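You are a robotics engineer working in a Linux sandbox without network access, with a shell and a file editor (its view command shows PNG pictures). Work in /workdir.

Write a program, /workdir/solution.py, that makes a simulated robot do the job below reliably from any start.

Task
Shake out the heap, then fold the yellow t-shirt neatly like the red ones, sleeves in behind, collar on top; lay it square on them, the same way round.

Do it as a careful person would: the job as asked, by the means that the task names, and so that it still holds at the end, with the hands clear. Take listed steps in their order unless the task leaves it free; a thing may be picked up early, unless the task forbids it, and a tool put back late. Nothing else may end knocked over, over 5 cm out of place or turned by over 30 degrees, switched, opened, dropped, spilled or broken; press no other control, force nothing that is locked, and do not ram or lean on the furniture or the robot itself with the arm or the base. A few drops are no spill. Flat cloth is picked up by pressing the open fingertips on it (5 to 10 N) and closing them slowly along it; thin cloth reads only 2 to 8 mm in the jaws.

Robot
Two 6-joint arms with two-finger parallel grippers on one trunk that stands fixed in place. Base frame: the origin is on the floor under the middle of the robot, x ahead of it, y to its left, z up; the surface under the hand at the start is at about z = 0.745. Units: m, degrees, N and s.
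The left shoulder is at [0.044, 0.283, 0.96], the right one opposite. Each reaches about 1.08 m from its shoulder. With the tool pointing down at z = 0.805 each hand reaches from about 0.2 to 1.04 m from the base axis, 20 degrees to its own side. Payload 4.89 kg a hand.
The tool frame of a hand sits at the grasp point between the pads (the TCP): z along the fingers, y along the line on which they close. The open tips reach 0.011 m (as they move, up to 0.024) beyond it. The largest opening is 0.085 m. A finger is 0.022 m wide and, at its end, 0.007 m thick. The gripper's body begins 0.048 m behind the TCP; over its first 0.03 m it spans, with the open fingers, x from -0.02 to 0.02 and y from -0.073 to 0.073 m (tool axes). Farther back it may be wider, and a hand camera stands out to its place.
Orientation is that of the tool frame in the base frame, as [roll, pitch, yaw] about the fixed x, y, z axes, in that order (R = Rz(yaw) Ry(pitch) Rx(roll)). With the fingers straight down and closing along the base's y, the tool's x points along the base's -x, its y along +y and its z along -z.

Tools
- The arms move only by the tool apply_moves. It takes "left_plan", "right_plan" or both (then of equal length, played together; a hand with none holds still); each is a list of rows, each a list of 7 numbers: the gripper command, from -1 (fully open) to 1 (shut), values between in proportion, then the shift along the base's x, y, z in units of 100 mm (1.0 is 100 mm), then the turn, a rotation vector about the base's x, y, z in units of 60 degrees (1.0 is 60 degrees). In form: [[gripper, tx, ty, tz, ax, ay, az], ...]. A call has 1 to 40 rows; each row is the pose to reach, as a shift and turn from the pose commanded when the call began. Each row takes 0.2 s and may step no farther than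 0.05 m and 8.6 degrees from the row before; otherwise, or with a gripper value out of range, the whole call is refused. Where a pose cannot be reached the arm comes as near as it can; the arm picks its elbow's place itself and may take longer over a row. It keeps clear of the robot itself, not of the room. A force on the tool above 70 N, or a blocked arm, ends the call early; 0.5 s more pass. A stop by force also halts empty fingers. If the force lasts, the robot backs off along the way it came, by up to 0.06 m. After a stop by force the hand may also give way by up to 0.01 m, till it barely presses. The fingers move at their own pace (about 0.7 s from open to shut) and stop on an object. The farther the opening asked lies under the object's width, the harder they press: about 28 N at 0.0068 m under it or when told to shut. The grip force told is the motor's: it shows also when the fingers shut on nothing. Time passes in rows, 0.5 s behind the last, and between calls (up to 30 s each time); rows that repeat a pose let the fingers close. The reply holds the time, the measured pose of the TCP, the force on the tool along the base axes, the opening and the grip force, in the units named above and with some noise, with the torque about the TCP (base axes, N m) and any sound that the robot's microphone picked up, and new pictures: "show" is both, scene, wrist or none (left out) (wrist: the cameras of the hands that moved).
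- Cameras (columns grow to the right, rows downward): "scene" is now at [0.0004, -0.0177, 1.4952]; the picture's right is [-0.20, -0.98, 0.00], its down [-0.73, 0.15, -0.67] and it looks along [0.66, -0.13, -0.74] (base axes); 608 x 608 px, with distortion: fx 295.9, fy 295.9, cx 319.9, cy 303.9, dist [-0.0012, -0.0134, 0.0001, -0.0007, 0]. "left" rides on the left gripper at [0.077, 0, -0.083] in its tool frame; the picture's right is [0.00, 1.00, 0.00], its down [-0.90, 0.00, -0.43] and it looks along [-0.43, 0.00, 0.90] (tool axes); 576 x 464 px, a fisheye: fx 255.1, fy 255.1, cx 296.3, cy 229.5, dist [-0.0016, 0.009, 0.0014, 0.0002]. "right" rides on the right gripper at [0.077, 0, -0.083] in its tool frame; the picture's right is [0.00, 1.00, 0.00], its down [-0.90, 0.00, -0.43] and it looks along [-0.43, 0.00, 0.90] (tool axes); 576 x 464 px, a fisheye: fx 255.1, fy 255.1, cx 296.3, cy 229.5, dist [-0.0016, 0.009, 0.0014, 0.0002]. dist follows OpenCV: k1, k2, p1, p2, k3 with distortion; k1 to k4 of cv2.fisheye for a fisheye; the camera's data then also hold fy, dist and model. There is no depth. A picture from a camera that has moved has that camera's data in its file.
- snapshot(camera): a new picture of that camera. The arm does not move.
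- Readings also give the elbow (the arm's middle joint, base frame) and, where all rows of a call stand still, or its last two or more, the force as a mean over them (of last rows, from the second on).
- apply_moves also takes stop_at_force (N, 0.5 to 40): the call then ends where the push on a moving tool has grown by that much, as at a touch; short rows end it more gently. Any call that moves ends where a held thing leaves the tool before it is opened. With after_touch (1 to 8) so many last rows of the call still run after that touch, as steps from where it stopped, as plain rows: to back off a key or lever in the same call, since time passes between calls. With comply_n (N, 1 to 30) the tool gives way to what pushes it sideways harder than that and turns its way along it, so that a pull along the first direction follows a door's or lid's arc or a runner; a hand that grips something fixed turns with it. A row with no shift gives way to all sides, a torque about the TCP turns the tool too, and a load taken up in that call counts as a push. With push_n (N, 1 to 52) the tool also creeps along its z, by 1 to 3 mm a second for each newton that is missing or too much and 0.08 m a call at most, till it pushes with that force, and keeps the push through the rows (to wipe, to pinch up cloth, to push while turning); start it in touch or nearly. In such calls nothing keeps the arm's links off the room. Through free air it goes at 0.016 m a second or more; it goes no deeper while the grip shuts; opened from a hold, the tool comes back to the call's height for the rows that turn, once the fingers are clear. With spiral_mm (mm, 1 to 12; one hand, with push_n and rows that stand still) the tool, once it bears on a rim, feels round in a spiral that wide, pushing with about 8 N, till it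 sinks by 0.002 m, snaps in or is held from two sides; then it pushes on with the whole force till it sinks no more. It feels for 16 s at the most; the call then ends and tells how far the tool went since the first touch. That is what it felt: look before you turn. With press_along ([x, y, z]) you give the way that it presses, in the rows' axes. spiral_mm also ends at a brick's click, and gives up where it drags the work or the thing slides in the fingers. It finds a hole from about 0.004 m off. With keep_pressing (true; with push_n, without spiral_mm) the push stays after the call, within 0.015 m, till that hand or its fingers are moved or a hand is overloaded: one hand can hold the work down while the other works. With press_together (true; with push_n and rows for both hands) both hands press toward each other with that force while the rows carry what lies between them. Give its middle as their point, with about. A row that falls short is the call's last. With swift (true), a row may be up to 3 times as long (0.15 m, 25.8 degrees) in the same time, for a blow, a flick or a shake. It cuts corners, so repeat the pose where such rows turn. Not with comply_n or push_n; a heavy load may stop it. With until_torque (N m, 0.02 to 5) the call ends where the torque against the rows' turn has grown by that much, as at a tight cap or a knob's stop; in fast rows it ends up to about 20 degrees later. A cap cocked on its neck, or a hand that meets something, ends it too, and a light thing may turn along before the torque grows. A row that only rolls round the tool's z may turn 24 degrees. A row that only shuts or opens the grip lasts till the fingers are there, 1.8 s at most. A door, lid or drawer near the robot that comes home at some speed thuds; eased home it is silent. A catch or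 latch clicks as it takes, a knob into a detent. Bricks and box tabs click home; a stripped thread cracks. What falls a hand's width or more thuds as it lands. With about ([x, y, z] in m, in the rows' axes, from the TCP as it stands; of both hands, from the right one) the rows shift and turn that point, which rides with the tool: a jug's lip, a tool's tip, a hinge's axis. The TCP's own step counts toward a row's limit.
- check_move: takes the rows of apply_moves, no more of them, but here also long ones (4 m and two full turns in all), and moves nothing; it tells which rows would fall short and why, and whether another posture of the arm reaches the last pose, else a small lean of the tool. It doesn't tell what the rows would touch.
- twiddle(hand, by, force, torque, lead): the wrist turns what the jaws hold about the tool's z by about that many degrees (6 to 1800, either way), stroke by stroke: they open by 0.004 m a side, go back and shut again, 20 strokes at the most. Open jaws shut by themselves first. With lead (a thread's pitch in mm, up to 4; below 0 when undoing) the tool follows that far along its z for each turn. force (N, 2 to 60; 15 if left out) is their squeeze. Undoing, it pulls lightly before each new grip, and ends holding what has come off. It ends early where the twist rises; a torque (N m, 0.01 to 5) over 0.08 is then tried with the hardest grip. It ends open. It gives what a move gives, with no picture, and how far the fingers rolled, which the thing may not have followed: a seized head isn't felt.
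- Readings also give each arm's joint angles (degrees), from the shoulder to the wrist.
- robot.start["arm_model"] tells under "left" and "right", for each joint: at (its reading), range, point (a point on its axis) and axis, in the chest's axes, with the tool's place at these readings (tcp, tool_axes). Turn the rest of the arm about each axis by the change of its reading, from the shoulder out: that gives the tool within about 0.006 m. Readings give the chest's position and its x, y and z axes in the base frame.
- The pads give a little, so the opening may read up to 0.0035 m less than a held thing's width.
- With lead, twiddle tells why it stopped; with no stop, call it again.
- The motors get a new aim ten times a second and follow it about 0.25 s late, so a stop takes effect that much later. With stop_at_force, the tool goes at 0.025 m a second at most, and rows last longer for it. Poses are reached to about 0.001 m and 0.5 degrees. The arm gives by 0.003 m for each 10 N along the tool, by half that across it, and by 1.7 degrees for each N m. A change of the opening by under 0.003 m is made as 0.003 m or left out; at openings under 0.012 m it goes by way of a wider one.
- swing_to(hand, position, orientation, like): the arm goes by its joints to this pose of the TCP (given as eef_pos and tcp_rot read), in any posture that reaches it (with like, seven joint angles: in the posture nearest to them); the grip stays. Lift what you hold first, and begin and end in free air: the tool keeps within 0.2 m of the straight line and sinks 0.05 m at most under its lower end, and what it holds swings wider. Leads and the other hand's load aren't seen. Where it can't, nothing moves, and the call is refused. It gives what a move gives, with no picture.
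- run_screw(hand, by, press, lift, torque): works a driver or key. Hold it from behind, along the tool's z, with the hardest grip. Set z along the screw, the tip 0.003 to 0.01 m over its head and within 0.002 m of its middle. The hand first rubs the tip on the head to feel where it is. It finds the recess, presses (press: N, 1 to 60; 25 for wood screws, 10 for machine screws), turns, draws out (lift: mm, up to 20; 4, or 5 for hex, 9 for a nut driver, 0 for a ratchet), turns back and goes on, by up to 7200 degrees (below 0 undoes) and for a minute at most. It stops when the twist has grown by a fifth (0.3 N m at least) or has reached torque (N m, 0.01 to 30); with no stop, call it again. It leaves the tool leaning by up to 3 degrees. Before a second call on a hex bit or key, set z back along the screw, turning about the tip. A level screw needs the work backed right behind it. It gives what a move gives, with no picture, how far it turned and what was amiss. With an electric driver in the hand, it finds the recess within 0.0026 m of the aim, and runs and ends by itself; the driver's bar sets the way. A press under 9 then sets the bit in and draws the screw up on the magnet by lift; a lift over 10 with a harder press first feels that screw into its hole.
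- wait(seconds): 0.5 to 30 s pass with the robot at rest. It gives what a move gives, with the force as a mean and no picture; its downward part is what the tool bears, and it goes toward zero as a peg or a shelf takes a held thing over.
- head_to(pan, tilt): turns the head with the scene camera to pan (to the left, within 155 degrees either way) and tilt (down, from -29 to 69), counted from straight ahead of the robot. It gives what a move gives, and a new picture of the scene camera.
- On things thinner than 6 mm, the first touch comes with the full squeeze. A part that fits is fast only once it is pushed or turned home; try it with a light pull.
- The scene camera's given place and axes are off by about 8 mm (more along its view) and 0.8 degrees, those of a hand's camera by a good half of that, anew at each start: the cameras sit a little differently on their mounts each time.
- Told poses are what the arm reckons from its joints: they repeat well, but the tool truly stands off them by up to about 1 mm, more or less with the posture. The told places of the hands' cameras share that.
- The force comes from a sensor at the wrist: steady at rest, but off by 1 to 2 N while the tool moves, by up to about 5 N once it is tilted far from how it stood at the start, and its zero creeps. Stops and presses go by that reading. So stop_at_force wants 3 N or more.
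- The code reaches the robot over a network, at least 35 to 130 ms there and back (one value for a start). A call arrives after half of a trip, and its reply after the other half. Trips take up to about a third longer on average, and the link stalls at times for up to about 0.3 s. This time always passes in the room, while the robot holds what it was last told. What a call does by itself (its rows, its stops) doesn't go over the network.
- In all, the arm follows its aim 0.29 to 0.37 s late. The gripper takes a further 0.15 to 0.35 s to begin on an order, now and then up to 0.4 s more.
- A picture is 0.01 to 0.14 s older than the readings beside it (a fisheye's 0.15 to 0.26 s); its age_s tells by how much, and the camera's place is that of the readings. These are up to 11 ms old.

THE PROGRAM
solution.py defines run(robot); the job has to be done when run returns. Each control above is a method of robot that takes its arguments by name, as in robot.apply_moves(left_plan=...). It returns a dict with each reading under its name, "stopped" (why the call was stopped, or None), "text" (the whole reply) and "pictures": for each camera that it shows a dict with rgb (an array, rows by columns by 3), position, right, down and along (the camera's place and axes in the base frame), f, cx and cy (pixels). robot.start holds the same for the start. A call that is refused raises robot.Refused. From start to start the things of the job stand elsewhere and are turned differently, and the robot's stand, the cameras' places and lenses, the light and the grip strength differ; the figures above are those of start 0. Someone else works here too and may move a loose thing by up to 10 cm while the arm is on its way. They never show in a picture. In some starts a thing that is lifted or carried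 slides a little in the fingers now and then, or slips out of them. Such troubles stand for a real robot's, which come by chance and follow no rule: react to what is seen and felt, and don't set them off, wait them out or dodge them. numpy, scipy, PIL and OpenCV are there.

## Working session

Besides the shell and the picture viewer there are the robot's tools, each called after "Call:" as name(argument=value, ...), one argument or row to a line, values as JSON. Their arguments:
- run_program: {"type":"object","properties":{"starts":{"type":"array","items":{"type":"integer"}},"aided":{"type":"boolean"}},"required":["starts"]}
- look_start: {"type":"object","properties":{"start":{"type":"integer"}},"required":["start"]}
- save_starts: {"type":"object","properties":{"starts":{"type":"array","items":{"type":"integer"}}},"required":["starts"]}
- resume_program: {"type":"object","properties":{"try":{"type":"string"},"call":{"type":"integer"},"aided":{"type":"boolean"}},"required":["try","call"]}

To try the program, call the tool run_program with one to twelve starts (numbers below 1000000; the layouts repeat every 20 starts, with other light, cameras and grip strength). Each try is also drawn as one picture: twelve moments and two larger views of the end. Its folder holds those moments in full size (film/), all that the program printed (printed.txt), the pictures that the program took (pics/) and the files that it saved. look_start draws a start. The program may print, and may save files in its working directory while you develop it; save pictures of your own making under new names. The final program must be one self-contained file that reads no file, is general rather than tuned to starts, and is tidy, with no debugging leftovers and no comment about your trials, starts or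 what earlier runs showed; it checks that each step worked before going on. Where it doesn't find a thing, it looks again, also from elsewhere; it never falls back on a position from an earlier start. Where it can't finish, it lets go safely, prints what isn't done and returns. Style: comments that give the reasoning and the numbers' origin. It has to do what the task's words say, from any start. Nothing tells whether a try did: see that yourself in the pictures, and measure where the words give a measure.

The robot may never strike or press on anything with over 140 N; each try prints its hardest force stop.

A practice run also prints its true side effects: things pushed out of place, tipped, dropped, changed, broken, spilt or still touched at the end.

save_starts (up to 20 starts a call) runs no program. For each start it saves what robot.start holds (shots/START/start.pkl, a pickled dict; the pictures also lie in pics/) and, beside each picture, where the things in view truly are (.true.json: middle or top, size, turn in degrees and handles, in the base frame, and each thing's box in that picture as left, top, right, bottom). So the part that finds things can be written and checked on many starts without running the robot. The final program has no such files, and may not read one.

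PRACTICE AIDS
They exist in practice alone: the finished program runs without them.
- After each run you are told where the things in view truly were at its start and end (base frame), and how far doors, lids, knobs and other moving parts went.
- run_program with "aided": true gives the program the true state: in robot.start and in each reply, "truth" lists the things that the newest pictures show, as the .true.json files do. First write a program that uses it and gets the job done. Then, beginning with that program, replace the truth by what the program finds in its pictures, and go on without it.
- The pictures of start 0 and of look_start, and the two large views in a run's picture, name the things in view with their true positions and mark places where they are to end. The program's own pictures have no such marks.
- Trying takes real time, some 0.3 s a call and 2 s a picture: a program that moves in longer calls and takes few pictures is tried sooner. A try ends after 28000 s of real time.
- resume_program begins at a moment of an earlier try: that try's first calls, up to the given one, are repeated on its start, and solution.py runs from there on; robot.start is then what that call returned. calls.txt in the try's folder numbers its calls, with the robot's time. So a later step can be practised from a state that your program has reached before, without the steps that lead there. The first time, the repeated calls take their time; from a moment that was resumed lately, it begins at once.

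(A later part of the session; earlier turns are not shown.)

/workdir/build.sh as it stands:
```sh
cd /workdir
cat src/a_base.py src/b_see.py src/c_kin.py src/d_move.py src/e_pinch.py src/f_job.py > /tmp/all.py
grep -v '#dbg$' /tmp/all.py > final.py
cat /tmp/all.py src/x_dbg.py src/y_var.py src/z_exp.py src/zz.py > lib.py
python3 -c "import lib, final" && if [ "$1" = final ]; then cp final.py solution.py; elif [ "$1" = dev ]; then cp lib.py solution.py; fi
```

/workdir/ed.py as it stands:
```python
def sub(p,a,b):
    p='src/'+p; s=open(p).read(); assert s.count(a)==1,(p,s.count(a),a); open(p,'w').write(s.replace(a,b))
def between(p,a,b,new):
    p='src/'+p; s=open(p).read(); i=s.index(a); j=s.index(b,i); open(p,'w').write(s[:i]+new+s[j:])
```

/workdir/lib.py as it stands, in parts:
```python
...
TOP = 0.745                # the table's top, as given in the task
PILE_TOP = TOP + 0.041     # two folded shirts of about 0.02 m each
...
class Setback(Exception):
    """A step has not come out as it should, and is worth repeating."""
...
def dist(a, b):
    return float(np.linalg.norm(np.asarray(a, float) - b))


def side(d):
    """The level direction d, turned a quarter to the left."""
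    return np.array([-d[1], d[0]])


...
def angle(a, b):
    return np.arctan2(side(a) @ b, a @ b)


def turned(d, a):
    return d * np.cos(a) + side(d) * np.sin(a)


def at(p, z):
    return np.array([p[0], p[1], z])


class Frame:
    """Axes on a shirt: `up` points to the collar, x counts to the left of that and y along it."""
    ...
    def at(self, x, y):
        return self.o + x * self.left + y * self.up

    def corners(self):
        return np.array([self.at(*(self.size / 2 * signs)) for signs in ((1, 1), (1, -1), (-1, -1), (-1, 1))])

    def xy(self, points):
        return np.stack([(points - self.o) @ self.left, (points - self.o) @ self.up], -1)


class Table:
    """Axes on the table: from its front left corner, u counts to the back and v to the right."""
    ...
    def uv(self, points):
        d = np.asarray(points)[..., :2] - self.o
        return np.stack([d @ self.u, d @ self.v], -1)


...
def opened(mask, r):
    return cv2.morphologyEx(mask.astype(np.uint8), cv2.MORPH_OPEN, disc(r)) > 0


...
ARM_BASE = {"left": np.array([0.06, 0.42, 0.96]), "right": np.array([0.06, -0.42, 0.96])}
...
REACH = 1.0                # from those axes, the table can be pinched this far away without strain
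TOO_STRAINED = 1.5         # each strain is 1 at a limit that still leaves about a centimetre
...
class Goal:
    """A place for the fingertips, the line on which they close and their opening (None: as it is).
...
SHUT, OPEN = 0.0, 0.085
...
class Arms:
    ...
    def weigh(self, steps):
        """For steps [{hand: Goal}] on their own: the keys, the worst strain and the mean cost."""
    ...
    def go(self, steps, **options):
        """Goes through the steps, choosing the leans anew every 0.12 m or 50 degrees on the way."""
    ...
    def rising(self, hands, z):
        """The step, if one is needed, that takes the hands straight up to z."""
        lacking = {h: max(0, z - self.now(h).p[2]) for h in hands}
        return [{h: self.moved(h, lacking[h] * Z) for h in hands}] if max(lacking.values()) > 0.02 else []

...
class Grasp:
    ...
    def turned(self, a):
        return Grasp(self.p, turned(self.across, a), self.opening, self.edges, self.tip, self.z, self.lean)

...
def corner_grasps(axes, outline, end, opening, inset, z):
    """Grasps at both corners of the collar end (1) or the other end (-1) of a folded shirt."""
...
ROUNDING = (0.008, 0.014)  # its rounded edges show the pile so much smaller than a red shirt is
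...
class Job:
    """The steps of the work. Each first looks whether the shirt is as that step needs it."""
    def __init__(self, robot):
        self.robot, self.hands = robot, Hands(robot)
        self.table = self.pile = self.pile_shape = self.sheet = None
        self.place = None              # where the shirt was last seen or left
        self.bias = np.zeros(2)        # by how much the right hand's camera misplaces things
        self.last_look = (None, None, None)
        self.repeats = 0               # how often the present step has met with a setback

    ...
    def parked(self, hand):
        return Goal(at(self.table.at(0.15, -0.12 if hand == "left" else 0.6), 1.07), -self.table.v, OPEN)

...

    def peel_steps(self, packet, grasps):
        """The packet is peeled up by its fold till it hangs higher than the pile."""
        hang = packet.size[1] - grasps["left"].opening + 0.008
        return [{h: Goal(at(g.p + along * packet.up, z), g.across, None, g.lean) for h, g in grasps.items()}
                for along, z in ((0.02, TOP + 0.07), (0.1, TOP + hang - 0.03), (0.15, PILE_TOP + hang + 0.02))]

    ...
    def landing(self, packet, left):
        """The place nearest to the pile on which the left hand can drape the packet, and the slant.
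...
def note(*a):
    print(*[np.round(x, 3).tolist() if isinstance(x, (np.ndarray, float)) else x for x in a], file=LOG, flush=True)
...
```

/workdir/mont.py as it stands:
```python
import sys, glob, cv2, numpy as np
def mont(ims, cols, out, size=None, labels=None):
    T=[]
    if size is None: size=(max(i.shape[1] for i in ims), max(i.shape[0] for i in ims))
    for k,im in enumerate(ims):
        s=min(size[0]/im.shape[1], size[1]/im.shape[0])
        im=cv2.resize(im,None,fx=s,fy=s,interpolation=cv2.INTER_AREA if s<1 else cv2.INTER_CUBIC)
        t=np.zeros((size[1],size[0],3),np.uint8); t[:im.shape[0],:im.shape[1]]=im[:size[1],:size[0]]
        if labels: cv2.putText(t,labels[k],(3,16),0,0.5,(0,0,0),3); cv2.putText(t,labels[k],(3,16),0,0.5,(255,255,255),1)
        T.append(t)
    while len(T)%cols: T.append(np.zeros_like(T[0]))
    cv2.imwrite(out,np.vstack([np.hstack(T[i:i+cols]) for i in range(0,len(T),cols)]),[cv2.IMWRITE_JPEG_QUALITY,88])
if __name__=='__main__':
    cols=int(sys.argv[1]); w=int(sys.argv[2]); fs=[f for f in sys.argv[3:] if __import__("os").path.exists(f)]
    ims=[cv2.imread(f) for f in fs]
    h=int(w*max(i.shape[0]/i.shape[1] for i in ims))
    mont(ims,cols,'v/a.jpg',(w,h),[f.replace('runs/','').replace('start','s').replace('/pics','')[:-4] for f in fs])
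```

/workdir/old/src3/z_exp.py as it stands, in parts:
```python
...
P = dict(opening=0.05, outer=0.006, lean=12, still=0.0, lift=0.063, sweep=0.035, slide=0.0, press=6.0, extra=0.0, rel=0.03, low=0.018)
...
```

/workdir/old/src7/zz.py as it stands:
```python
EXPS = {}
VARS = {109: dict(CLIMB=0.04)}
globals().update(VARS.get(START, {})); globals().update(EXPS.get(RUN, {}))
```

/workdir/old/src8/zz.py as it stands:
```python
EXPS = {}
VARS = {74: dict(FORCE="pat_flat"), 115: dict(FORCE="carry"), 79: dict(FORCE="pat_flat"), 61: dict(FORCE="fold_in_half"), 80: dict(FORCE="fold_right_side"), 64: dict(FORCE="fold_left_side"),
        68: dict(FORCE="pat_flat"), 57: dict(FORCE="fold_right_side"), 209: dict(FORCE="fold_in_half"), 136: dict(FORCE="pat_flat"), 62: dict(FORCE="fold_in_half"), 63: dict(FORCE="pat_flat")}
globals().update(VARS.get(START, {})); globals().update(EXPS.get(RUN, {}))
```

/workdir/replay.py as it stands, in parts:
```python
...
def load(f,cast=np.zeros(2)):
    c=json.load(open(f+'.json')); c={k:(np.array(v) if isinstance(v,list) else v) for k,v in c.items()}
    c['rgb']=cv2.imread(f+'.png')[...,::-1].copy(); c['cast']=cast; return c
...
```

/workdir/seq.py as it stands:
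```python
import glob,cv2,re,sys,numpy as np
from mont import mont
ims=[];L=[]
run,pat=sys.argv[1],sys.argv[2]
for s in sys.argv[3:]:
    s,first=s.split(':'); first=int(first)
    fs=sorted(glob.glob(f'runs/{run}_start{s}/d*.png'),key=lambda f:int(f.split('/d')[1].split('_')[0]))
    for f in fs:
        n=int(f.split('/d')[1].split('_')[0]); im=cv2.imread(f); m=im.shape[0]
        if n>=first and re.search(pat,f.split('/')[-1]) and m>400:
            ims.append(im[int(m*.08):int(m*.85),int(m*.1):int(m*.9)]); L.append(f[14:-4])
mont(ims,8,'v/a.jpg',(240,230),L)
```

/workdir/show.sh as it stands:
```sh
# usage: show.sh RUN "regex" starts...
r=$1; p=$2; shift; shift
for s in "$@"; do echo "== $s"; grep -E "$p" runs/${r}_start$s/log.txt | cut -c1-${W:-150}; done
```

View /workdir/v/a.jpg

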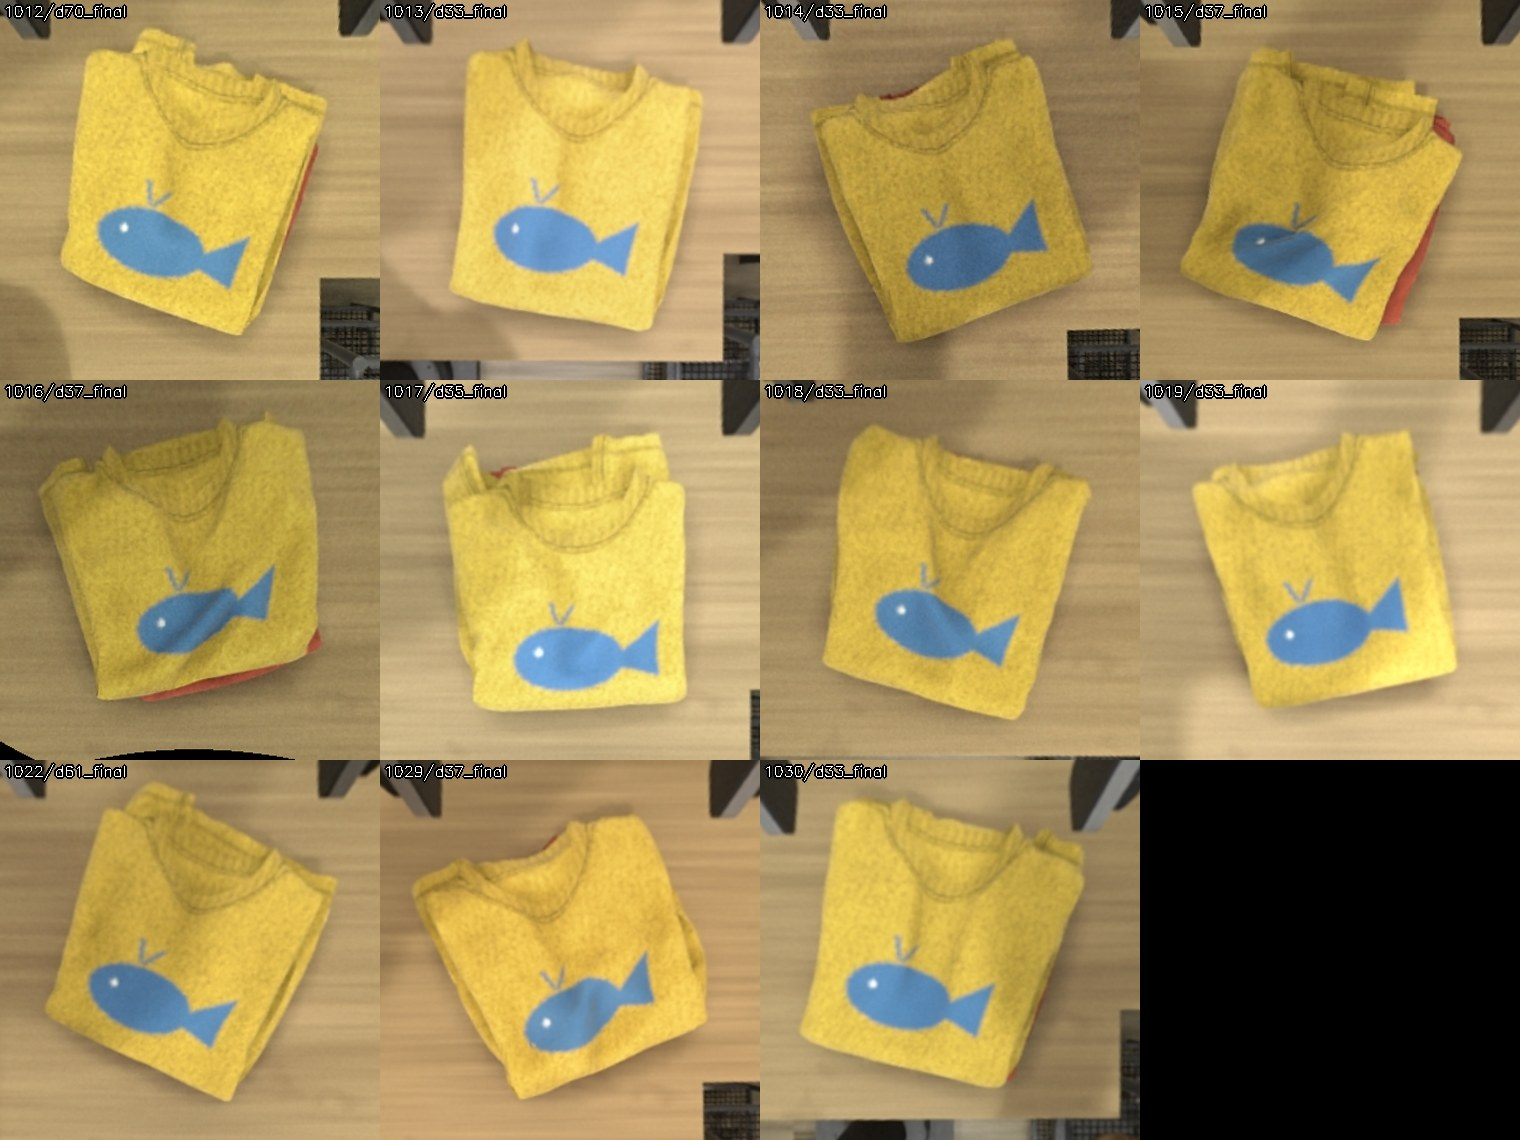

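```bash
cd /workdir && W=170 sh show.sh 045 "^packet|  off|  tow|hitch|SETB|landing|lean|^strip|tracked|STEP (carry|pat|sq)" 1012 1015 1016 1017 1049 1022 1029; python3 seq.py 045 "carry|stack" 1012:20 1015:20 1016:20 1017:20 1049:20 1029:20
```

```text
== 1012
strip [0.699, -0.159] [-1.0, -0.009] [0.196, 0.488] [0.198, 0.204, 0.206, 0.202, 0.194, 0.188, 0.19, 0.188] 0.106
STEP carry 179.1
packet [0.592, -0.165] 31.692 [0.207, 0.234] out 0.002 fill 0.979 print [0.01, -0.055]
  landing [0.0, 0.0] -0.0 slant 30.0
  lean -2.763
STEP square_up 214.5
tracked [0.402, -0.607] [0.955, -0.296]
packet [0.41, -0.599] -2.665 [0.225, 0.236] out 0.008 fill 0.922 print [-0.005, -0.067]
  off 0.025 [0.01, 0.006]
STEP pat_flat 221.1
tracked [0.402, -0.607] [0.955, -0.296]
packet [0.407, -0.596] -3.722 [0.225, 0.237] out 0.007 fill 0.922 print [-0.005, -0.065]
  off 0.029 [0.012, 0.002]
SETBACK pat_flat Spoilt('the shirt does not lie square on the pile')
strip [0.688, -0.153] [-1.0, -0.02] [0.192, 0.495] [0.2, 0.204, 0.204, 0.198, 0.19, 0.182, 0.182, 0.184] 0.103
STEP carry 523.1
packet [0.558, -0.155] 19.126 [0.202, 0.232] out 0.002 fill 0.994 print [0.008, -0.055]
  landing [0.0, 0.0] -0.0 slant 30.0
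  lean -2.817
STEP square_up 557.6
tracked [0.404, -0.607] [0.936, -0.352]
packet [0.412, -0.596] 1.39 [0.217, 0.238] out 0.009 fill 0.925 print [-0.007, -0.066]
  off 0.021 [0.013, 0.004]
STEP pat_flat 564.1
tracked [0.403, -0.609] [0.936, -0.352]
packet [0.41, -0.596] 1.292 [0.218, 0.239] out 0.007 fill 0.927 print [-0.007, -0.064]
  off 0.023 [0.014, 0.002]
== 1015
strip [0.942, -0.178] [-0.999, 0.053] [0.199, 0.491] [0.211, 0.213, 0.213, 0.203, 0.197, 0.189, 0.19, 0.187] 0.108
STEP carry 178.3
packet [0.811, -0.171] 14.483 [0.206, 0.236] out 0.002 fill 0.996 print [0.003, -0.059]
  landing [0.097, -0.025] -0.0 slant 30.0
  lean 0.0
STEP square_up 209.8
tracked [0.684, -0.62] [0.962, -0.272]
packet [0.684, -0.514] 13.962 [0.171, 0.232] out 0.009 fill 0.948 print [0.007, -0.068]
  off 0.15 [0.102, -0.029]
  hitch 0.007
  tow [-0.106, 0.003] -13.962 0.003 0.028 [-0.018, -0.115]
tracked [0.686, -0.637] [0.962, -0.272]
packet [0.69, -0.619] -2.016 [0.205, 0.234] out 0.011 fill 0.969 print [0.0, -0.068]
  off 0.024 [0.019, -0.001]
SETBACK square_up Setback('a pinch caught too little cloth')
STEP square_up 253.2
tracked [0.694, -0.615] [0.962, -0.272]
packet [0.694, -0.603] -1.316 [0.214, 0.235] out 0.008 fill 0.938 print [0.006, -0.068]
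  off 0.018 [0.011, -0.003]
STEP pat_flat 256.0
tracked [0.693, -0.612] [0.962, -0.272]
packet [0.693, -0.601] -1.005 [0.212, 0.236] out 0.009 fill 0.939 print [0.007, -0.067]
  off 0.016 [0.011, -0.003]
== 1016
strip [0.919, 0.096] [-0.764, -0.646] [0.203, 0.495] [0.225, 0.219, 0.216, 0.214, 0.207, 0.195, 0.189, 0.183] 0.113
STEP carry 179.7
packet [0.772, -0.025] -20.539 [0.214, 0.231] out 0.004 fill 0.994 print [0.007, -0.05]
  landing [0.068, 0.016] 0.0 slant 10.0
  lean -2.48
STEP square_up 209.5
tracked [0.965, -0.349] [0.453, 0.891]
packet [0.921, -0.314] 9.495 [0.215, 0.222] out 0.006 fill 0.943 print [0.024, -0.048]
  off 0.073 [0.054, 0.012]
  hitch 0.008
  tow [-0.052, -0.021] -9.495 -0.015 0.005 [0.028, -0.041]
tracked [0.971, -0.355] [0.476, 0.879]
packet [0.955, -0.334] 3.363 [0.229, 0.226] out 0.006 fill 0.949 print [0.019, -0.053]
  off 0.037 [0.023, 0.011]
  hitch 0.008
  tow [-0.023, -0.012] -3.363 -0.007 -0.003 [0.004, -0.016]
tracked [0.971, -0.355] [0.476, 0.879]
packet [0.973, -0.344] -1.278 [0.247, 0.222] out 0.006 fill 0.95 print [0.006, -0.054]
  off 0.022 [0.003, 0.01]
STEP pat_flat 266.5
tracked [0.971, -0.355] [0.476, 0.879]
packet [0.971, -0.344] -3.156 [0.244, 0.225] out 0.007 fill 0.953 print [0.006, -0.055]
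  off 0.026 [0.005, 0.01]
== 1017
strip [0.897, -0.184] [-0.999, -0.04] [0.204, 0.495] [0.208, 0.213, 0.217, 0.213, 0.202, 0.196, 0.193, 0.186] 0.109
STEP carry 178.9
packet [0.761, -0.187] 6.744 [0.21, 0.246] out 0.002 fill 0.988 print [0.004, -0.074]
  landing [0.009, -0.005] 0.0 slant 30.0
  lean 10.0
STEP square_up 209.8
tracked [0.635, -0.626] [0.998, -0.055]
packet [0.639, -0.612] 5.295 [0.211, 0.247] out 0.004 fill 0.943 print [-0.003, -0.083]
  off 0.027 [0.015, 0.003]
SETBACK square_up Setback('a pinch caught too little cloth')
STEP square_up 232.8
tracked [0.628, -0.604] [0.998, -0.055]
packet [0.63, -0.6] 6.037 [0.213, 0.247] out 0.005 fill 0.935 print [-0.008, -0.079]
  off 0.021 [0.004, 0.001]
STEP pat_flat 234.8
tracked [0.628, -0.604] [0.998, -0.055]
packet [0.63, -0.599] 5.502 [0.217, 0.251] out 0.005 fill 0.927 print [-0.008, -0.08]
  off 0.022 [0.005, 0.002]
== 1049
strip [0.936, -0.315] [-0.998, -0.07] [0.197, 0.489] [0.205, 0.217, 0.211, 0.204, 0.2, 0.189, 0.184, 0.179] 0.11
STEP carry 230.6
packet [0.742, -0.33] -19.037 [0.213, 0.244] out 0.002 fill 0.969 print [0.01, -0.072]
  landing [0.3, -0.002] 0.0 slant 10.0
  lean 10.0
STEP square_up 267.4
tracked [0.702, -0.853] [0.895, 0.445]
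packet [0.577, -0.575] -1.685 [0.214, 0.244] out 0.006 fill 0.938 print [0.008, -0.077]
  off 0.311 [0.304, 0.012]
  hitch 0.006
  tow [-0.304, -0.003] 1.685 -0.003 0.003 [0.126, -0.273]
tracked [0.702, -0.853] [0.907, 0.422]
packet [0.693, -0.847] -9.749 [0.24, 0.226] out 0.009 fill 0.897 print [-0.02, -0.061]
  off 0.043 [0.009, -0.005]
STEP pat_flat 297.8
tracked [0.7, -0.854] [0.883, 0.469]
packet [0.692, -0.849] -13.254 [0.241, 0.228] out 0.009 fill 0.894 print [-0.019, -0.06]
SETBACK pat_flat Spoilt('the shirt is not folded neatly')
strip [0.929, -0.312] [-0.997, -0.075] [0.192, 0.491] [0.197, 0.205, 0.201, 0.197, 0.193, 0.187, 0.185, 0.184] 0.103
strip [0.954, -0.31] [-0.997, -0.083] [0.192, 0.495] [0.191, 0.201, 0.198, 0.197, 0.193, 0.187, 0.186, 0.184] 0.1
STEP carry 662.6
packet [0.729, -0.337] -22.786 [0.205, 0.225] out 0.005 fill 0.97 print [0.012, -0.048]
  landing [0.3, 0.001] -0.0 slant 10.0
  lean 10.0
STEP square_up 697.8
tracked [0.702, -0.855] [0.891, 0.453]
packet [0.568, -0.578] -3.462 [0.22, 0.228] out 0.008 fill 0.936 print [0.004, -0.053]
  off 0.321 [0.308, 0.006]
  hitch 0.007
  tow [-0.308, 0.013] 3.462 0.013 0.007 [0.138, -0.271]
tracked [0.702, -0.85] [0.891, 0.453]
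packet [0.713, -0.867] 2.814 [0.216, 0.224] out 0.007 fill 0.928 print [0.011, -0.053]
  off 0.03 [-0.02, 0.002]
  hitch 0.006
  tow [0.02, -0.001] -2.814 0.001 0.02 [-0.001, 0.01]
tracked [0.708, -0.874] [0.891, 0.453]
packet [0.698, -0.854] -8.176 [0.221, 0.223] out 0.008 fill 0.933 print [0.003, -0.048]
  off 0.045 [0.023, -0.0]
  hitch 0.007
  tow [-0.023, 0.003] 8.176 0.003 -0.025 [0.021, -0.007]
tracked [0.704, -0.852] [0.903, 0.43]
packet [0.709, -0.871] 2.292 [0.22, 0.227] out 0.008 fill 0.937 print [-0.002, -0.05]
  off 0.031 [-0.02, -0.003]
  hitch 0.006
  tow [0.02, 0.004] -2.292 -0.004 -0.007 [0.004, 0.01]
STEP pat_flat 790.8
tracked [0.718, -0.883] [0.914, 0.406]
packet [0.703, -0.86] -0.368 [0.217, 0.229] out 0.007 fill 0.942 print [0.006, -0.049]
  off 0.033 [0.027, -0.004]
SETBACK pat_flat Spoilt('the shirt does not lie square on the pile')
== 1022
strip [0.887, -0.152] [-1.0, 0.001] [0.186, 0.49] [0.152, 0.182, 0.196, 0.194, 0.186, 0.182, 0.178, 0.176] 0.099
SETBACK fold_in_half Spoilt('the sides are not folded in straight')
strip [0.894, -0.119] [-0.994, -0.105] [0.196, 0.49] [0.18, 0.199, 0.204, 0.204, 0.202, 0.193, 0.191, 0.183] 0.104
STEP carry 403.2
packet [0.763, -0.13] 33.417 [0.202, 0.236] out 0.004 fill 0.963 print [0.009, -0.057]
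  landing [0.039, -0.01] 0.0 slant 30.0
  lean 0.0
STEP square_up 435.1
tracked [0.663, -0.529] [0.893, -0.45]
packet [0.672, -0.497] 0.534 [0.196, 0.236] out 0.007 fill 0.964 print [0.015, -0.068]
  off 0.038 [0.032, -0.006]
  hitch 0.009
  tow [-0.032, 0.006] -0.534 0.006 0.022 [-0.007, -0.024]
tracked [0.663, -0.529] [0.893, -0.45]
packet [0.665, -0.522] 0.207 [0.222, 0.235] out 0.01 fill 0.957 print [0.001, -0.066]
  off 0.016 [0.006, -0.001]
STEP pat_flat 459.5
tracked [0.663, -0.529] [0.893, -0.45]
packet [0.665, -0.521] -1.134 [0.225, 0.238] out 0.008 fill 0.945 print [0.0, -0.065]
  off 0.021 [0.008, -0.002]
== 1029
strip [0.94, -0.311] [-0.996, -0.091] [0.202, 0.486] [0.193, 0.208, 0.215, 0.21, 0.206, 0.198, 0.195, 0.189] 0.109
STEP carry 221.6
packet [0.754, -0.33] -19.085 [0.217, 0.236] out 0.005 fill 0.943 print [0.018, -0.061]
  landing [0.3, 0.001] 0.0 slant 10.0
  lean 7.608
STEP square_up 257.4
tracked [0.7, -0.85] [0.891, 0.454]
packet [0.567, -0.576] 5.373 [0.217, 0.236] out 0.007 fill 0.943 print [0.022, -0.061]
  off 0.321 [0.304, 0.006]
  hitch 0.006
  tow [-0.302, -0.034] -5.373 -0.034 -0.003 [0.123, -0.275]
tracked [0.702, -0.849] [0.891, 0.454]
packet [0.704, -0.849] -4.956 [0.229, 0.225] out 0.006 fill 0.94 print [0.007, -0.058]
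  off 0.022 [-0.001, 0.002]
STEP pat_flat 289.7
tracked [0.699, -0.853] [0.891, 0.454]
packet [0.702, -0.851] -2.655 [0.226, 0.231] out 0.006 fill 0.928 print [0.012, -0.059]
  off 0.016 [0.0, 0.004]
```

View /workdir/v/a.jpg

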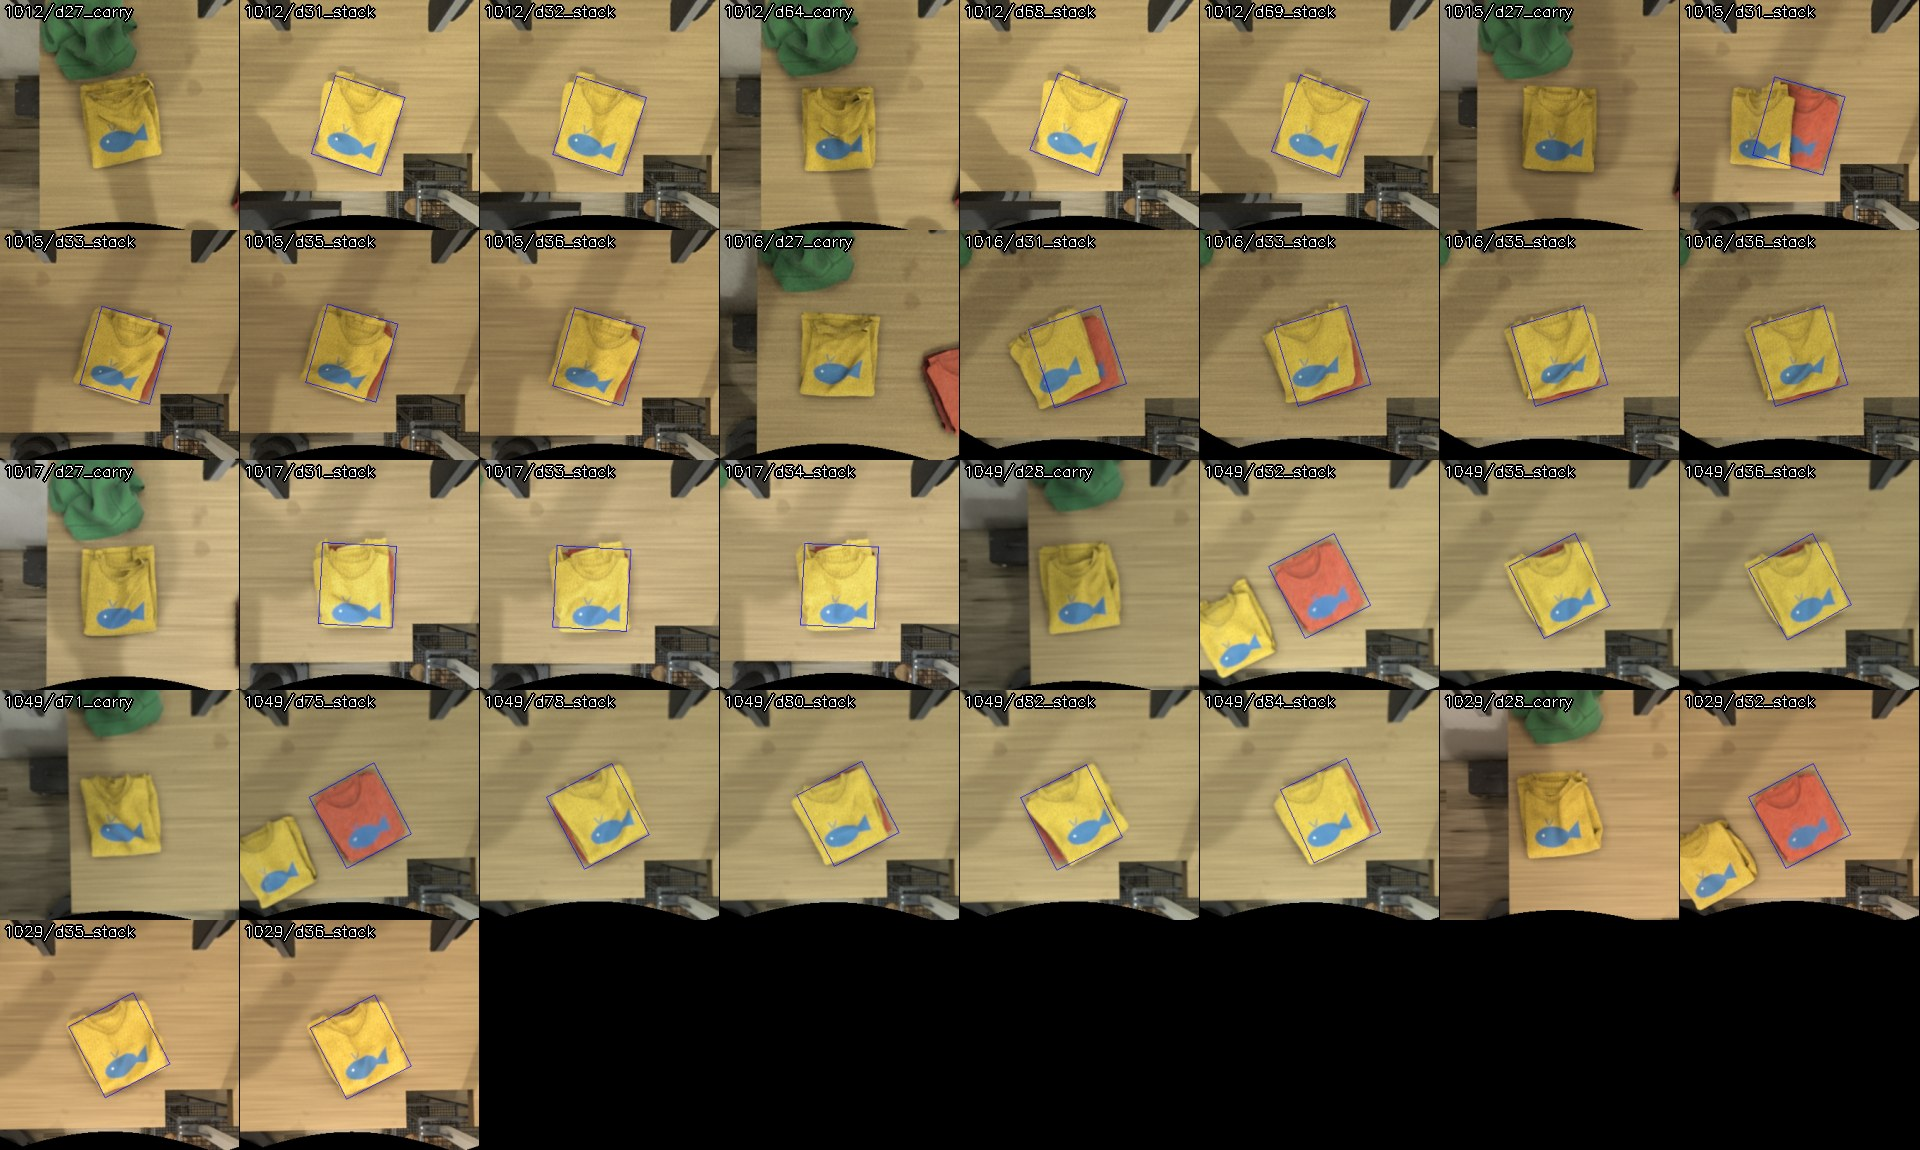

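```bash
cd /workdir && ls old old/*/ | head -80; grep -rhoE "def [a-z_]+" old runs/*/solution.py | sort | uniq -c | sort -rn | awk '{print $3}' | tr '\n' ' '; echo; ls shots/15; python3 -c "
import json,glob
for f in glob.glob('shots/15/pics/*scene*.true.json')+glob.glob('shots/17/pics/*scene*.true.json'):
    for t in json.load(open(f)) if isinstance(json.load(open(f)),list) else json.load(open(f)).get('things',[]):
        if 'red' in t['name']: print(t)
"; cat ex.sh; cat src/zz.py
```

```text
old:
src1
src2
src3
src4
src5
src6
src7
src8
src9
z_exp_tow.py

old/src1/:
base.py
dbg.py
exp.py
find.py
job.py
kin.py
move.py
see.py
var.py

old/src2/:
base.py
dbg.py
exp.py
find.py
job.py
kin.py
move.py
see.py
var.py

old/src3/:
a_base.py
b_see.py
c_kin.py
d_move.py
e_pinch.py
f_job.py
x_dbg.py
y_var.py
z_exp.py
zz.py

old/src4/:
a_base.py
b_see.py
c_kin.py
d_move.py
e_pinch.py
f_job.py
x_dbg.py
y_var.py
z_exp.py
zz.py

old/src5/:
a_base.py
b_see.py
c_kin.py
d_move.py
e_pinch.py
f_job.py
x_dbg.py
y_var.py
z_exp.py
zz.py

old/src6/:
a_base.py
b_see.py
c_kin.py
d_move.py
e_pinch.py
f_job.py
x_dbg.py
y_var.py
z_exp.py
__init__ run at held turned then unit tool go pinch xy world value uv unfold tauten survey spread side shift shake send release project posture pixel outline opened note meet measured lay_flat largest heading grown fold_side fit_line find_table find_hem end_of dist disc dbg_view dbg_truth dbg_move crowding closed carry area aim side_steps ramp now lay_steps half_steps goal dbg_terms clear_of choose angle towed look yaw_between work weigh tug track_pile tow touching surface square_up spot site shake_out rising right_hand parked moved look_from_left look_at_strip look_at_shirt look_at_pile line lift_force let_go left leans lay_down lay_by_hem landing has_cloth garment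 gap fold_right_side fold_left_side fold_in_half fit_sheet find_tips find_folded either_hand dbg_strain dbg_snap dbg_end dbg_choice corners corner_grasps cloth check_packet check_flat box best_of best_leans best_corner abreast put_down opening dbg_state tints picture peel_steps drape_steps colour_cast at_full_length side_grasps standing vantage tip_grasps find_side find_edge dip dbg_aim toward_neck pat_flat look_at_stack hem_offset carry_steps snap rise pos shirt facing dbg_force turn solve score plan pair overview other look_pile lean force fold_half fit_strip fit_packet fit_flat find_tip find_pile dbg_plan choices across far_corner over body best both stage flipped end_grasps drag rot path pat log head grip_for down trim_shoulder xtow restore measure experiment dbg_raw truth fold 
pics
start.pkl
{'name': 'folded red t-shirt', 'centre': [0.639, -0.628, 0.776], 'size': [0.215, 0.244, 0.021], 'yaw': -92.0, 'tilt': 0, 'foot_top_z': [0.766, 0.786], 'box': [426, 299, 507, 348]}
{'name': 'folded red t-shirt', 'centre': [0.648, -0.627, 0.755], 'size': [0.215, 0.244, 0.021], 'yaw': -94.0, 'tilt': 0, 'foot_top_z': [0.743, 0.767], 'box': [423, 305, 501, 351]}
for r in "$@"; do f=$(ls runs/${r}_start*/log.txt); grep -E "EXP|packet|off|SETB|landing" $f | cut -c1-170; grep TRUTH $f | tail -1 | cut -c1-32;  tail -2 $f | grep -o "RED.*" | tail -1; done
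VARS = {}
globals().update(VARS.get(START, {})); globals().update(EXPS.get(RUN, {}))
```

```bash
cd /workdir && python3 - <<'EOF'
import pickle,glob,numpy as np,re
import lib
from lib import *
seen={}
for f in sorted(glob.glob('runs/04[45]_start*/state_*_square_up.pkl')):
    s=pickle.load(open(f,'rb')); st=int(re.findall(r'start(\d+)',f)[0]); l=st%20
    g=sorted(glob.glob(f.rsplit('/',1)[0]+'/state_*_carry.pkl'))[0]; s=pickle.load(open(g,'rb'))
    T=Table(s['table'][1]['o'],s['table'][1]['yaw']); P=Frame(s['pile'][1]['o'],s['pile'][1]['up'],s['pile'][1]['size'])
    log=open(f.rsplit('/',1)[0]+'/log.txt').read(); pk=np.array(eval(re.findall(r'\npacket (\[[^\]]*\])',log)[0]))
    seen[l]=(l,st,'table',T.o.round(2),round(np.degrees(T.yaw)),'pile',P.o.round(2),'uv',T.uv(P.o).round(2),'turn',round(np.degrees(angle(T.u,P.up))),'packet uv',T.uv(pk).round(2),'beyond',round(dist(P.o,ARM_BASE['left'][:2])-1,2),'r',round(dist(P.o,ARM_BASE['right'][:2]),2),g.split('/')[-1])
for l in sorted(seen): print(*seen[l])
EOF
```

```text
0 1000 table [0.35 0.13] 0 pile [ 0.54 -0.5 ] uv [0.2  0.63] turn -10 packet uv [0.39 0.23] beyond 0.04 r 0.49 state_00181.8_carry.pkl
1 1001 table [0.45 0.22] 0 pile [ 0.67 -0.45] uv [0.23 0.67] turn -15 packet uv [0.39 0.2 ] beyond 0.07 r 0.62 state_00172.8_carry.pkl
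2 1022 table [0.4  0.07] 0 pile [ 0.66 -0.53] uv [0.27 0.6 ] turn -27 packet uv [0.37 0.2 ] beyond 0.13 r 0.61 state_00403.2_carry.pkl
3 1003 table [0.4  0.07] 0 pile [ 0.63 -0.58] uv [0.23 0.65] turn 25 packet uv [0.37 0.24] beyond 0.15 r 0.59 state_00178.6_carry.pkl
4 1004 table [0.25 0.13] 0 pile [ 0.48 -0.57] uv [0.24 0.7 ] turn -25 packet uv [0.39 0.22] beyond 0.08 r 0.45 state_00173.0_carry.pkl
5 1005 table [0.3  0.17] 0 pile [ 0.55 -0.43] uv [0.25 0.6 ] turn 16 packet uv [0.37 0.24] beyond -0.02 r 0.49 state_00167.2_carry.pkl
6 1006 table [0.4  0.17] 0 pile [ 0.67 -0.47] uv [0.27 0.64] turn 11 packet uv [0.37 0.23] beyond 0.08 r 0.61 state_00172.9_carry.pkl
7 1007 table [0.35 0.23] 0 pile [ 0.61 -0.39] uv [0.27 0.62] turn 27 packet uv [0.38 0.23] beyond -0.02 r 0.55 state_00179.1_carry.pkl
8 1008 table [0.19 0.17] 0 pile [ 0.45 -0.51] uv [0.25 0.68] turn 12 packet uv [0.36 0.23] beyond 0.01 r 0.4 state_00169.7_carry.pkl
9 1049 table [ 0.45 -0.18] -1 pile [ 0.7  -0.85] uv [0.26 0.67] turn 26 packet uv [0.29 0.15] beyond 0.43 r 0.78 state_00230.6_carry.pkl
10 1030 table [0.25 0.42] 0 pile [ 0.43 -0.21] uv [0.18 0.63] turn -15 packet uv [0.37 0.24] beyond -0.27 r 0.42 state_00179.6_carry.pkl
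11 1011 table [0.4  0.17] 0 pile [ 0.59 -0.47] uv [0.19 0.64] turn 7 packet uv [0.38 0.23] beyond 0.04 r 0.53 state_00182.0_carry.pkl
12 1012 table [0.2  0.07] 0 pile [ 0.4  -0.61] uv [0.2  0.68] turn -21 packet uv [0.39 0.24] beyond 0.09 r 0.39 state_00179.1_carry.pkl
13 1013 table [0.25 0.12] 0 pile [ 0.43 -0.53] uv [0.18 0.65] turn -10 packet uv [0.39 0.23] beyond 0.02 r 0.38 state_00172.2_carry.pkl
14 1014 table [0.35 0.32] -1 pile [ 0.62 -0.38] uv [0.28 0.7 ] turn 18 packet uv [0.37 0.23] beyond -0.03 r 0.56 state_00177.5_carry.pkl
15 1015 table [0.45 0.07] 0 pile [ 0.69 -0.62] uv [0.24 0.69] turn -16 packet uv [0.36 0.24] beyond 0.21 r 0.66 state_00178.3_carry.pkl
16 1016 table [ 0.37 -0.09] 44 pile [ 0.97 -0.35] uv [0.25 0.6 ] turn 18 packet uv [0.33 0.24] beyond 0.19 r 0.91 state_00179.7_carry.pkl
17 1017 table [0.4  0.03] 0 pile [ 0.64 -0.63] uv [0.24 0.66] turn -3 packet uv [0.37 0.21] beyond 0.2 r 0.61 state_00178.9_carry.pkl
18 1018 table [ 0.37 -0.1 ] 45 pile [ 0.94 -0.38] uv [0.2 0.6] turn -18 packet uv [0.35 0.23] beyond 0.19 r 0.88 state_00177.9_carry.pkl
19 1019 table [0.45 0.12] 0 pile [ 0.69 -0.49] uv [0.25 0.61] turn 10 packet uv [0.37 0.25] beyond 0.1 r 0.63 state_00173.1_carry.pkl
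```

```bash
cd /workdir && mkdir -p old/src10 && cp src/* old/src10/ && python3 - <<'EOF'
from ed import sub
f='f_job.py'
sub(f,'''        self.place = None              # where the shirt was last seen or left
''','''        self.place = None              # where the shirt was last seen or left
        self.home = None               # where the pile belongs, while it has been slid away from there
''')
sub(f,'''    def peel_steps(self, packet, grasps):
''','''    def nearer_place(self, view):
        """Where to slide the pile: just within the left arm's reach, or as near to that as there is room.

        It goes sideways, within 25 degrees, so that the fingers do not slip along its side. It keeps
        0.025 m off the other garments, and no corner passes the table's edge by more than 0.03 m.
        """
        pile, cloth, rated = self.pile, view.xy[view.shirt | opened(view.green, 3)], []
        for turn in np.radians(np.arange(-25, 26, 5)):
            for far in np.arange(0, 0.4, 0.01):
                place = Frame(pile.o + far * turned(pile.left, turn), pile.up, pile.size + ROUNDING)
                if far and ((abs(place.xy(cloth)) < place.size / 2 + 0.025).all(1).any() or self.table.uv(place.corners()).min() < -0.03):
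                    break
                rated.append((max(dist(place.o, ARM_BASE["left"][:2]), REACH - 0.02) + 0.1 * far, place.o))
        return min(rated, key=lambda rating: rating[0])[1]

    def slide_pile(self, to):
        """Pushes the lower red shirt by its side; what lies on it rides along.

        The open fingers stand on both sides of the line through its middle, so that it cannot turn.
        They lean by 25 degrees, which keeps them clear of a packet that overhangs the pile.
        """
        hands, pile, shift = self.hands, self.pile, to - self.pile.o
        inward = pile.left * np.sign(shift @ pile.left)
        touch = pile.o - shift * (pile.size[0] / 2 + 0.005) / max(shift @ inward, 0.8 * np.linalg.norm(shift))
        # Wide open, the tips end 0.0125 m short of the goal, and so pass 0.006 m above the table.
        path = [(touch - 0.04 * inward, 0.11), (touch - 0.04 * inward, 0), (touch, 0), (touch + shift, 0),
                (touch + shift - 0.04 * inward, 0.005), (touch + shift - 0.05 * inward, 0.11)]
        options = [[{h: Goal(at(p, TOP + height), k * pile.up, OPEN, 25 * inward, level=True, give=10) for h in [hand]} for p, height in path]
                   for hand in HANDS for k in (1, -1)]
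        steps = min(options, key=lambda steps: sum(hands.weigh(steps)[1:]))
        note("  slide", list(steps[0]), shift, [(round(hands.weigh(s)[1], 2), round(hands.weigh(s)[2], 2)) for s in options])  #dbg
        if hands.weigh(steps)[1] > TOO_STRAINED:
            raise Setback("the pile's side lies out of reach")
        hands.go(hands.rising(HANDS, PILE_TOP + 0.1) + [{h: steps[0].get(h) or self.parked(h) for h in HANDS}])
        hands.go(steps[1:2], step=0.03)
        hands.go(steps[2:], step=0.015)
        pile.o = to

    def peel_steps(self, packet, grasps):
''')
EOF
cat > /tmp/geo.py <<'EOF'
import pickle,glob,numpy as np,re,sys
sys.path.insert(0,'/workdir')
import lib
from lib import *
class R: pass
LOGS=[]
lib.note=lambda *a: LOGS.append(a)
def rect(x0,x1,y0,y1):
    xs=np.arange(x0,x1,0.002); ys=np.arange(y0,y1,0.002)
    return np.vstack([np.c_[xs,0*xs+y0],np.c_[xs,0*xs+y1],np.c_[0*ys+x0,ys],np.c_[0*ys+x1,ys]])
def one(d):
    st=int(re.findall(r'start(\d+)',d)[0]); l=st%20
    s=pickle.load(open(sorted(glob.glob(d+'/state_*_carry.pkl'))[0],'rb'))
    r=R(); r.start=pickle.load(open(f'shots/{l}/start.pkl','rb')); J=Job(r)
    T=J.table=J.hands.table=Table(s['table'][1]['o'],s['table'][1]['yaw']); P=J.pile=Frame(s['pile'][1]['o'],s['pile'][1]['up'],s['pile'][1]['size'])
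    m=re.findall(r'\npacket (\[[^\]]*\]) (\S+)',open(d+'/log.txt').read())[0]
    K=Frame(eval(m[0]),turned(P.up,np.radians(float(m[1]))),np.array([.21,.235]))
    q=rect(-.107,.107,-.12,.12); O=K.at(q[:,:1],q[:,1:])
    co=dict(zip(HANDS,corner_grasps(K,O,-1,.04,.017,TOP)))
    def land():
        S,al=J.landing(K,co['left']); return (P.xy(S.o).round(3).tolist(),round(np.degrees(angle(S.up,P.up))),'slant',round(np.degrees(al)))
    out=[l,*land()]
    v=R(); v.xy=O[None]; v.shirt=np.ones((1,len(O)),bool); v.green=~v.shirt
    to=J.nearer_place(v); home=P.o.copy()
    out+=['slide',P.xy(to).round(2),'uv',T.uv(to).round(2),'beyond',round(dist(to,ARM_BASE['left'][:2])-1,2)]
    if dist(to,home)>0.01:
        J.hands.go=lambda *a,**k: None
        try:
            J.slide_pile(to); a=LOGS[-1]; out+=[a[1][0],min(a[3],key=sum)[0]]
            out+=['->',*land()]
            J.slide_pile(home); a=LOGS[-1]; out+=[a[1][0],[float(x[0]) for x in a[3]]]
        except Setback as e: out+=[e,LOGS[-1]]
    return ' '.join(map(str,out))
if __name__=='__main__':
    from multiprocessing import Pool
    ds={int(d.split('start')[1])%20:d for d in sorted(glob.glob('runs/04[45]_start*'))}
    for r in Pool(2).imap(one,[ds[int(l)] for l in sys.argv[1:]]): print(r)
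EOF
cp /tmp/geo.py slidegeo.py; sh build.sh none; timeout 550 python3 slidegeo.py 0 1 2 3 4 6 9 12 15 16 17 18 19
```

```text
0 [0.0, 0.0] 0 slant 10 slide [ 0.07 -0.01] uv [0.2  0.56] beyond -0.02 right 0.82 -> [0.0, 0.0] 0 slant 0 left [0.0, 0.0, 0.0, 0.0]
1 [0.0, 0.0] 0 slant 30 slide [ 0.09 -0.04] uv [0.21 0.57] beyond -0.02 right 1.29 -> [0.0, 0.0] 0 slant 0 right [0.01, 0.01, 0.0, 0.0]
2 [0.039, -0.01] 0 slant 30 slide [ 0.11 -0.05] uv [0.27 0.48] beyond 0.03 right 0.22 -> [0.0, 0.0] 0 slant 30 right [5.94, 5.18, 0.0, 0.0]
3 [0.0, 0.0] 0 slant 20 slide [ 0.18 -0.02] uv [0.14 0.5 ] beyond -0.03 right 0.0 -> [0.0, 0.0] 0 slant 0 right [0.52, 1.44, 0.0, 0.0]
4 [0.0, 0.0] 0 slant 30 slide [ 0.1  -0.05] uv [0.23 0.59] beyond -0.02 right 1.18 -> [0.0, 0.0] 0 slant 0 right [0.03, 0.03, 0.0, 0.0]
6 [0.0, 0.0] 0 slant 10 slide [ 0.11 -0.01] uv [0.24 0.54] beyond -0.02 right 0.35 -> [0.0, 0.0] 0 slant 0 right [0.0, 0.16, 0.0, 0.0]
9 [0.3, -0.007] 0 slant 10 slide [ 0.25 -0.02] uv [0.13 0.46] beyond 0.18 right 1.37 -> [0.019, 0.021] 12 slant 20 right [57.66, 54.07, 0.0, 0.41]
12 [0.0, 0.0] 0 slant 30 slide [ 0.1  -0.05] uv [0.2  0.58] beyond -0.02 right 0.8 -> [0.0, 0.0] 0 slant 0 right [0.04, 0.04, 0.0, 0.0]
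15 [0.097, -0.025] 0 slant 30 slide [ 0.2  -0.09] uv [0.21 0.47] beyond 0.01 right 1.23 -> [0.0, 0.0] 0 slant 20 right [12.22, 10.43, 0.0, 0.0]
16 [0.034, 0.031] 16 slant 20 slide [ 0.11 -0.05] uv [0.16 0.52] beyond 0.1 the pile's side lies out of reach ('  slide', ['right'], array([-0.11986388,  0.00571407]), [(np.float64(111.46), np.float64(85.96)), (np.float64(112.99), np.float64(87.39)), (np.float64(13.98), np.float64(11.19)), (np.float64(14.45), np.float64(11.67))])
17 [0.008, -0.005] 0 slant 30 slide [ 0.19 -0.09] uv [0.17 0.46] beyond -0.01 right 0.27 -> [0.0, 0.0] 0 slant 0 right [4.1, 3.51, 0.0, 0.0]
18 [0.007, 0.007] 4 slant 30 slide [ 0.13 -0.06] uv [0.18 0.46] beyond 0.05 the pile's side lies out of reach ('  slide', ['right'], array([-0.1096412 ,  0.08705634]), [(np.float64(121.1), np.float64(85.7)), (np.float64(121.46), np.float64(86.05)), (np.float64(5.26), np.float64(5.51)), (np.float64(5.26), np.float64(5.51))])
19 [0.0, 0.0] 0 slant 20 slide [ 0.1  -0.05] uv [0.19 0.52] beyond -0.01 right 0.0 -> [0.0, 0.0] 0 slant 0 right [0.02, 0.19, 0.0, 0.0]
```

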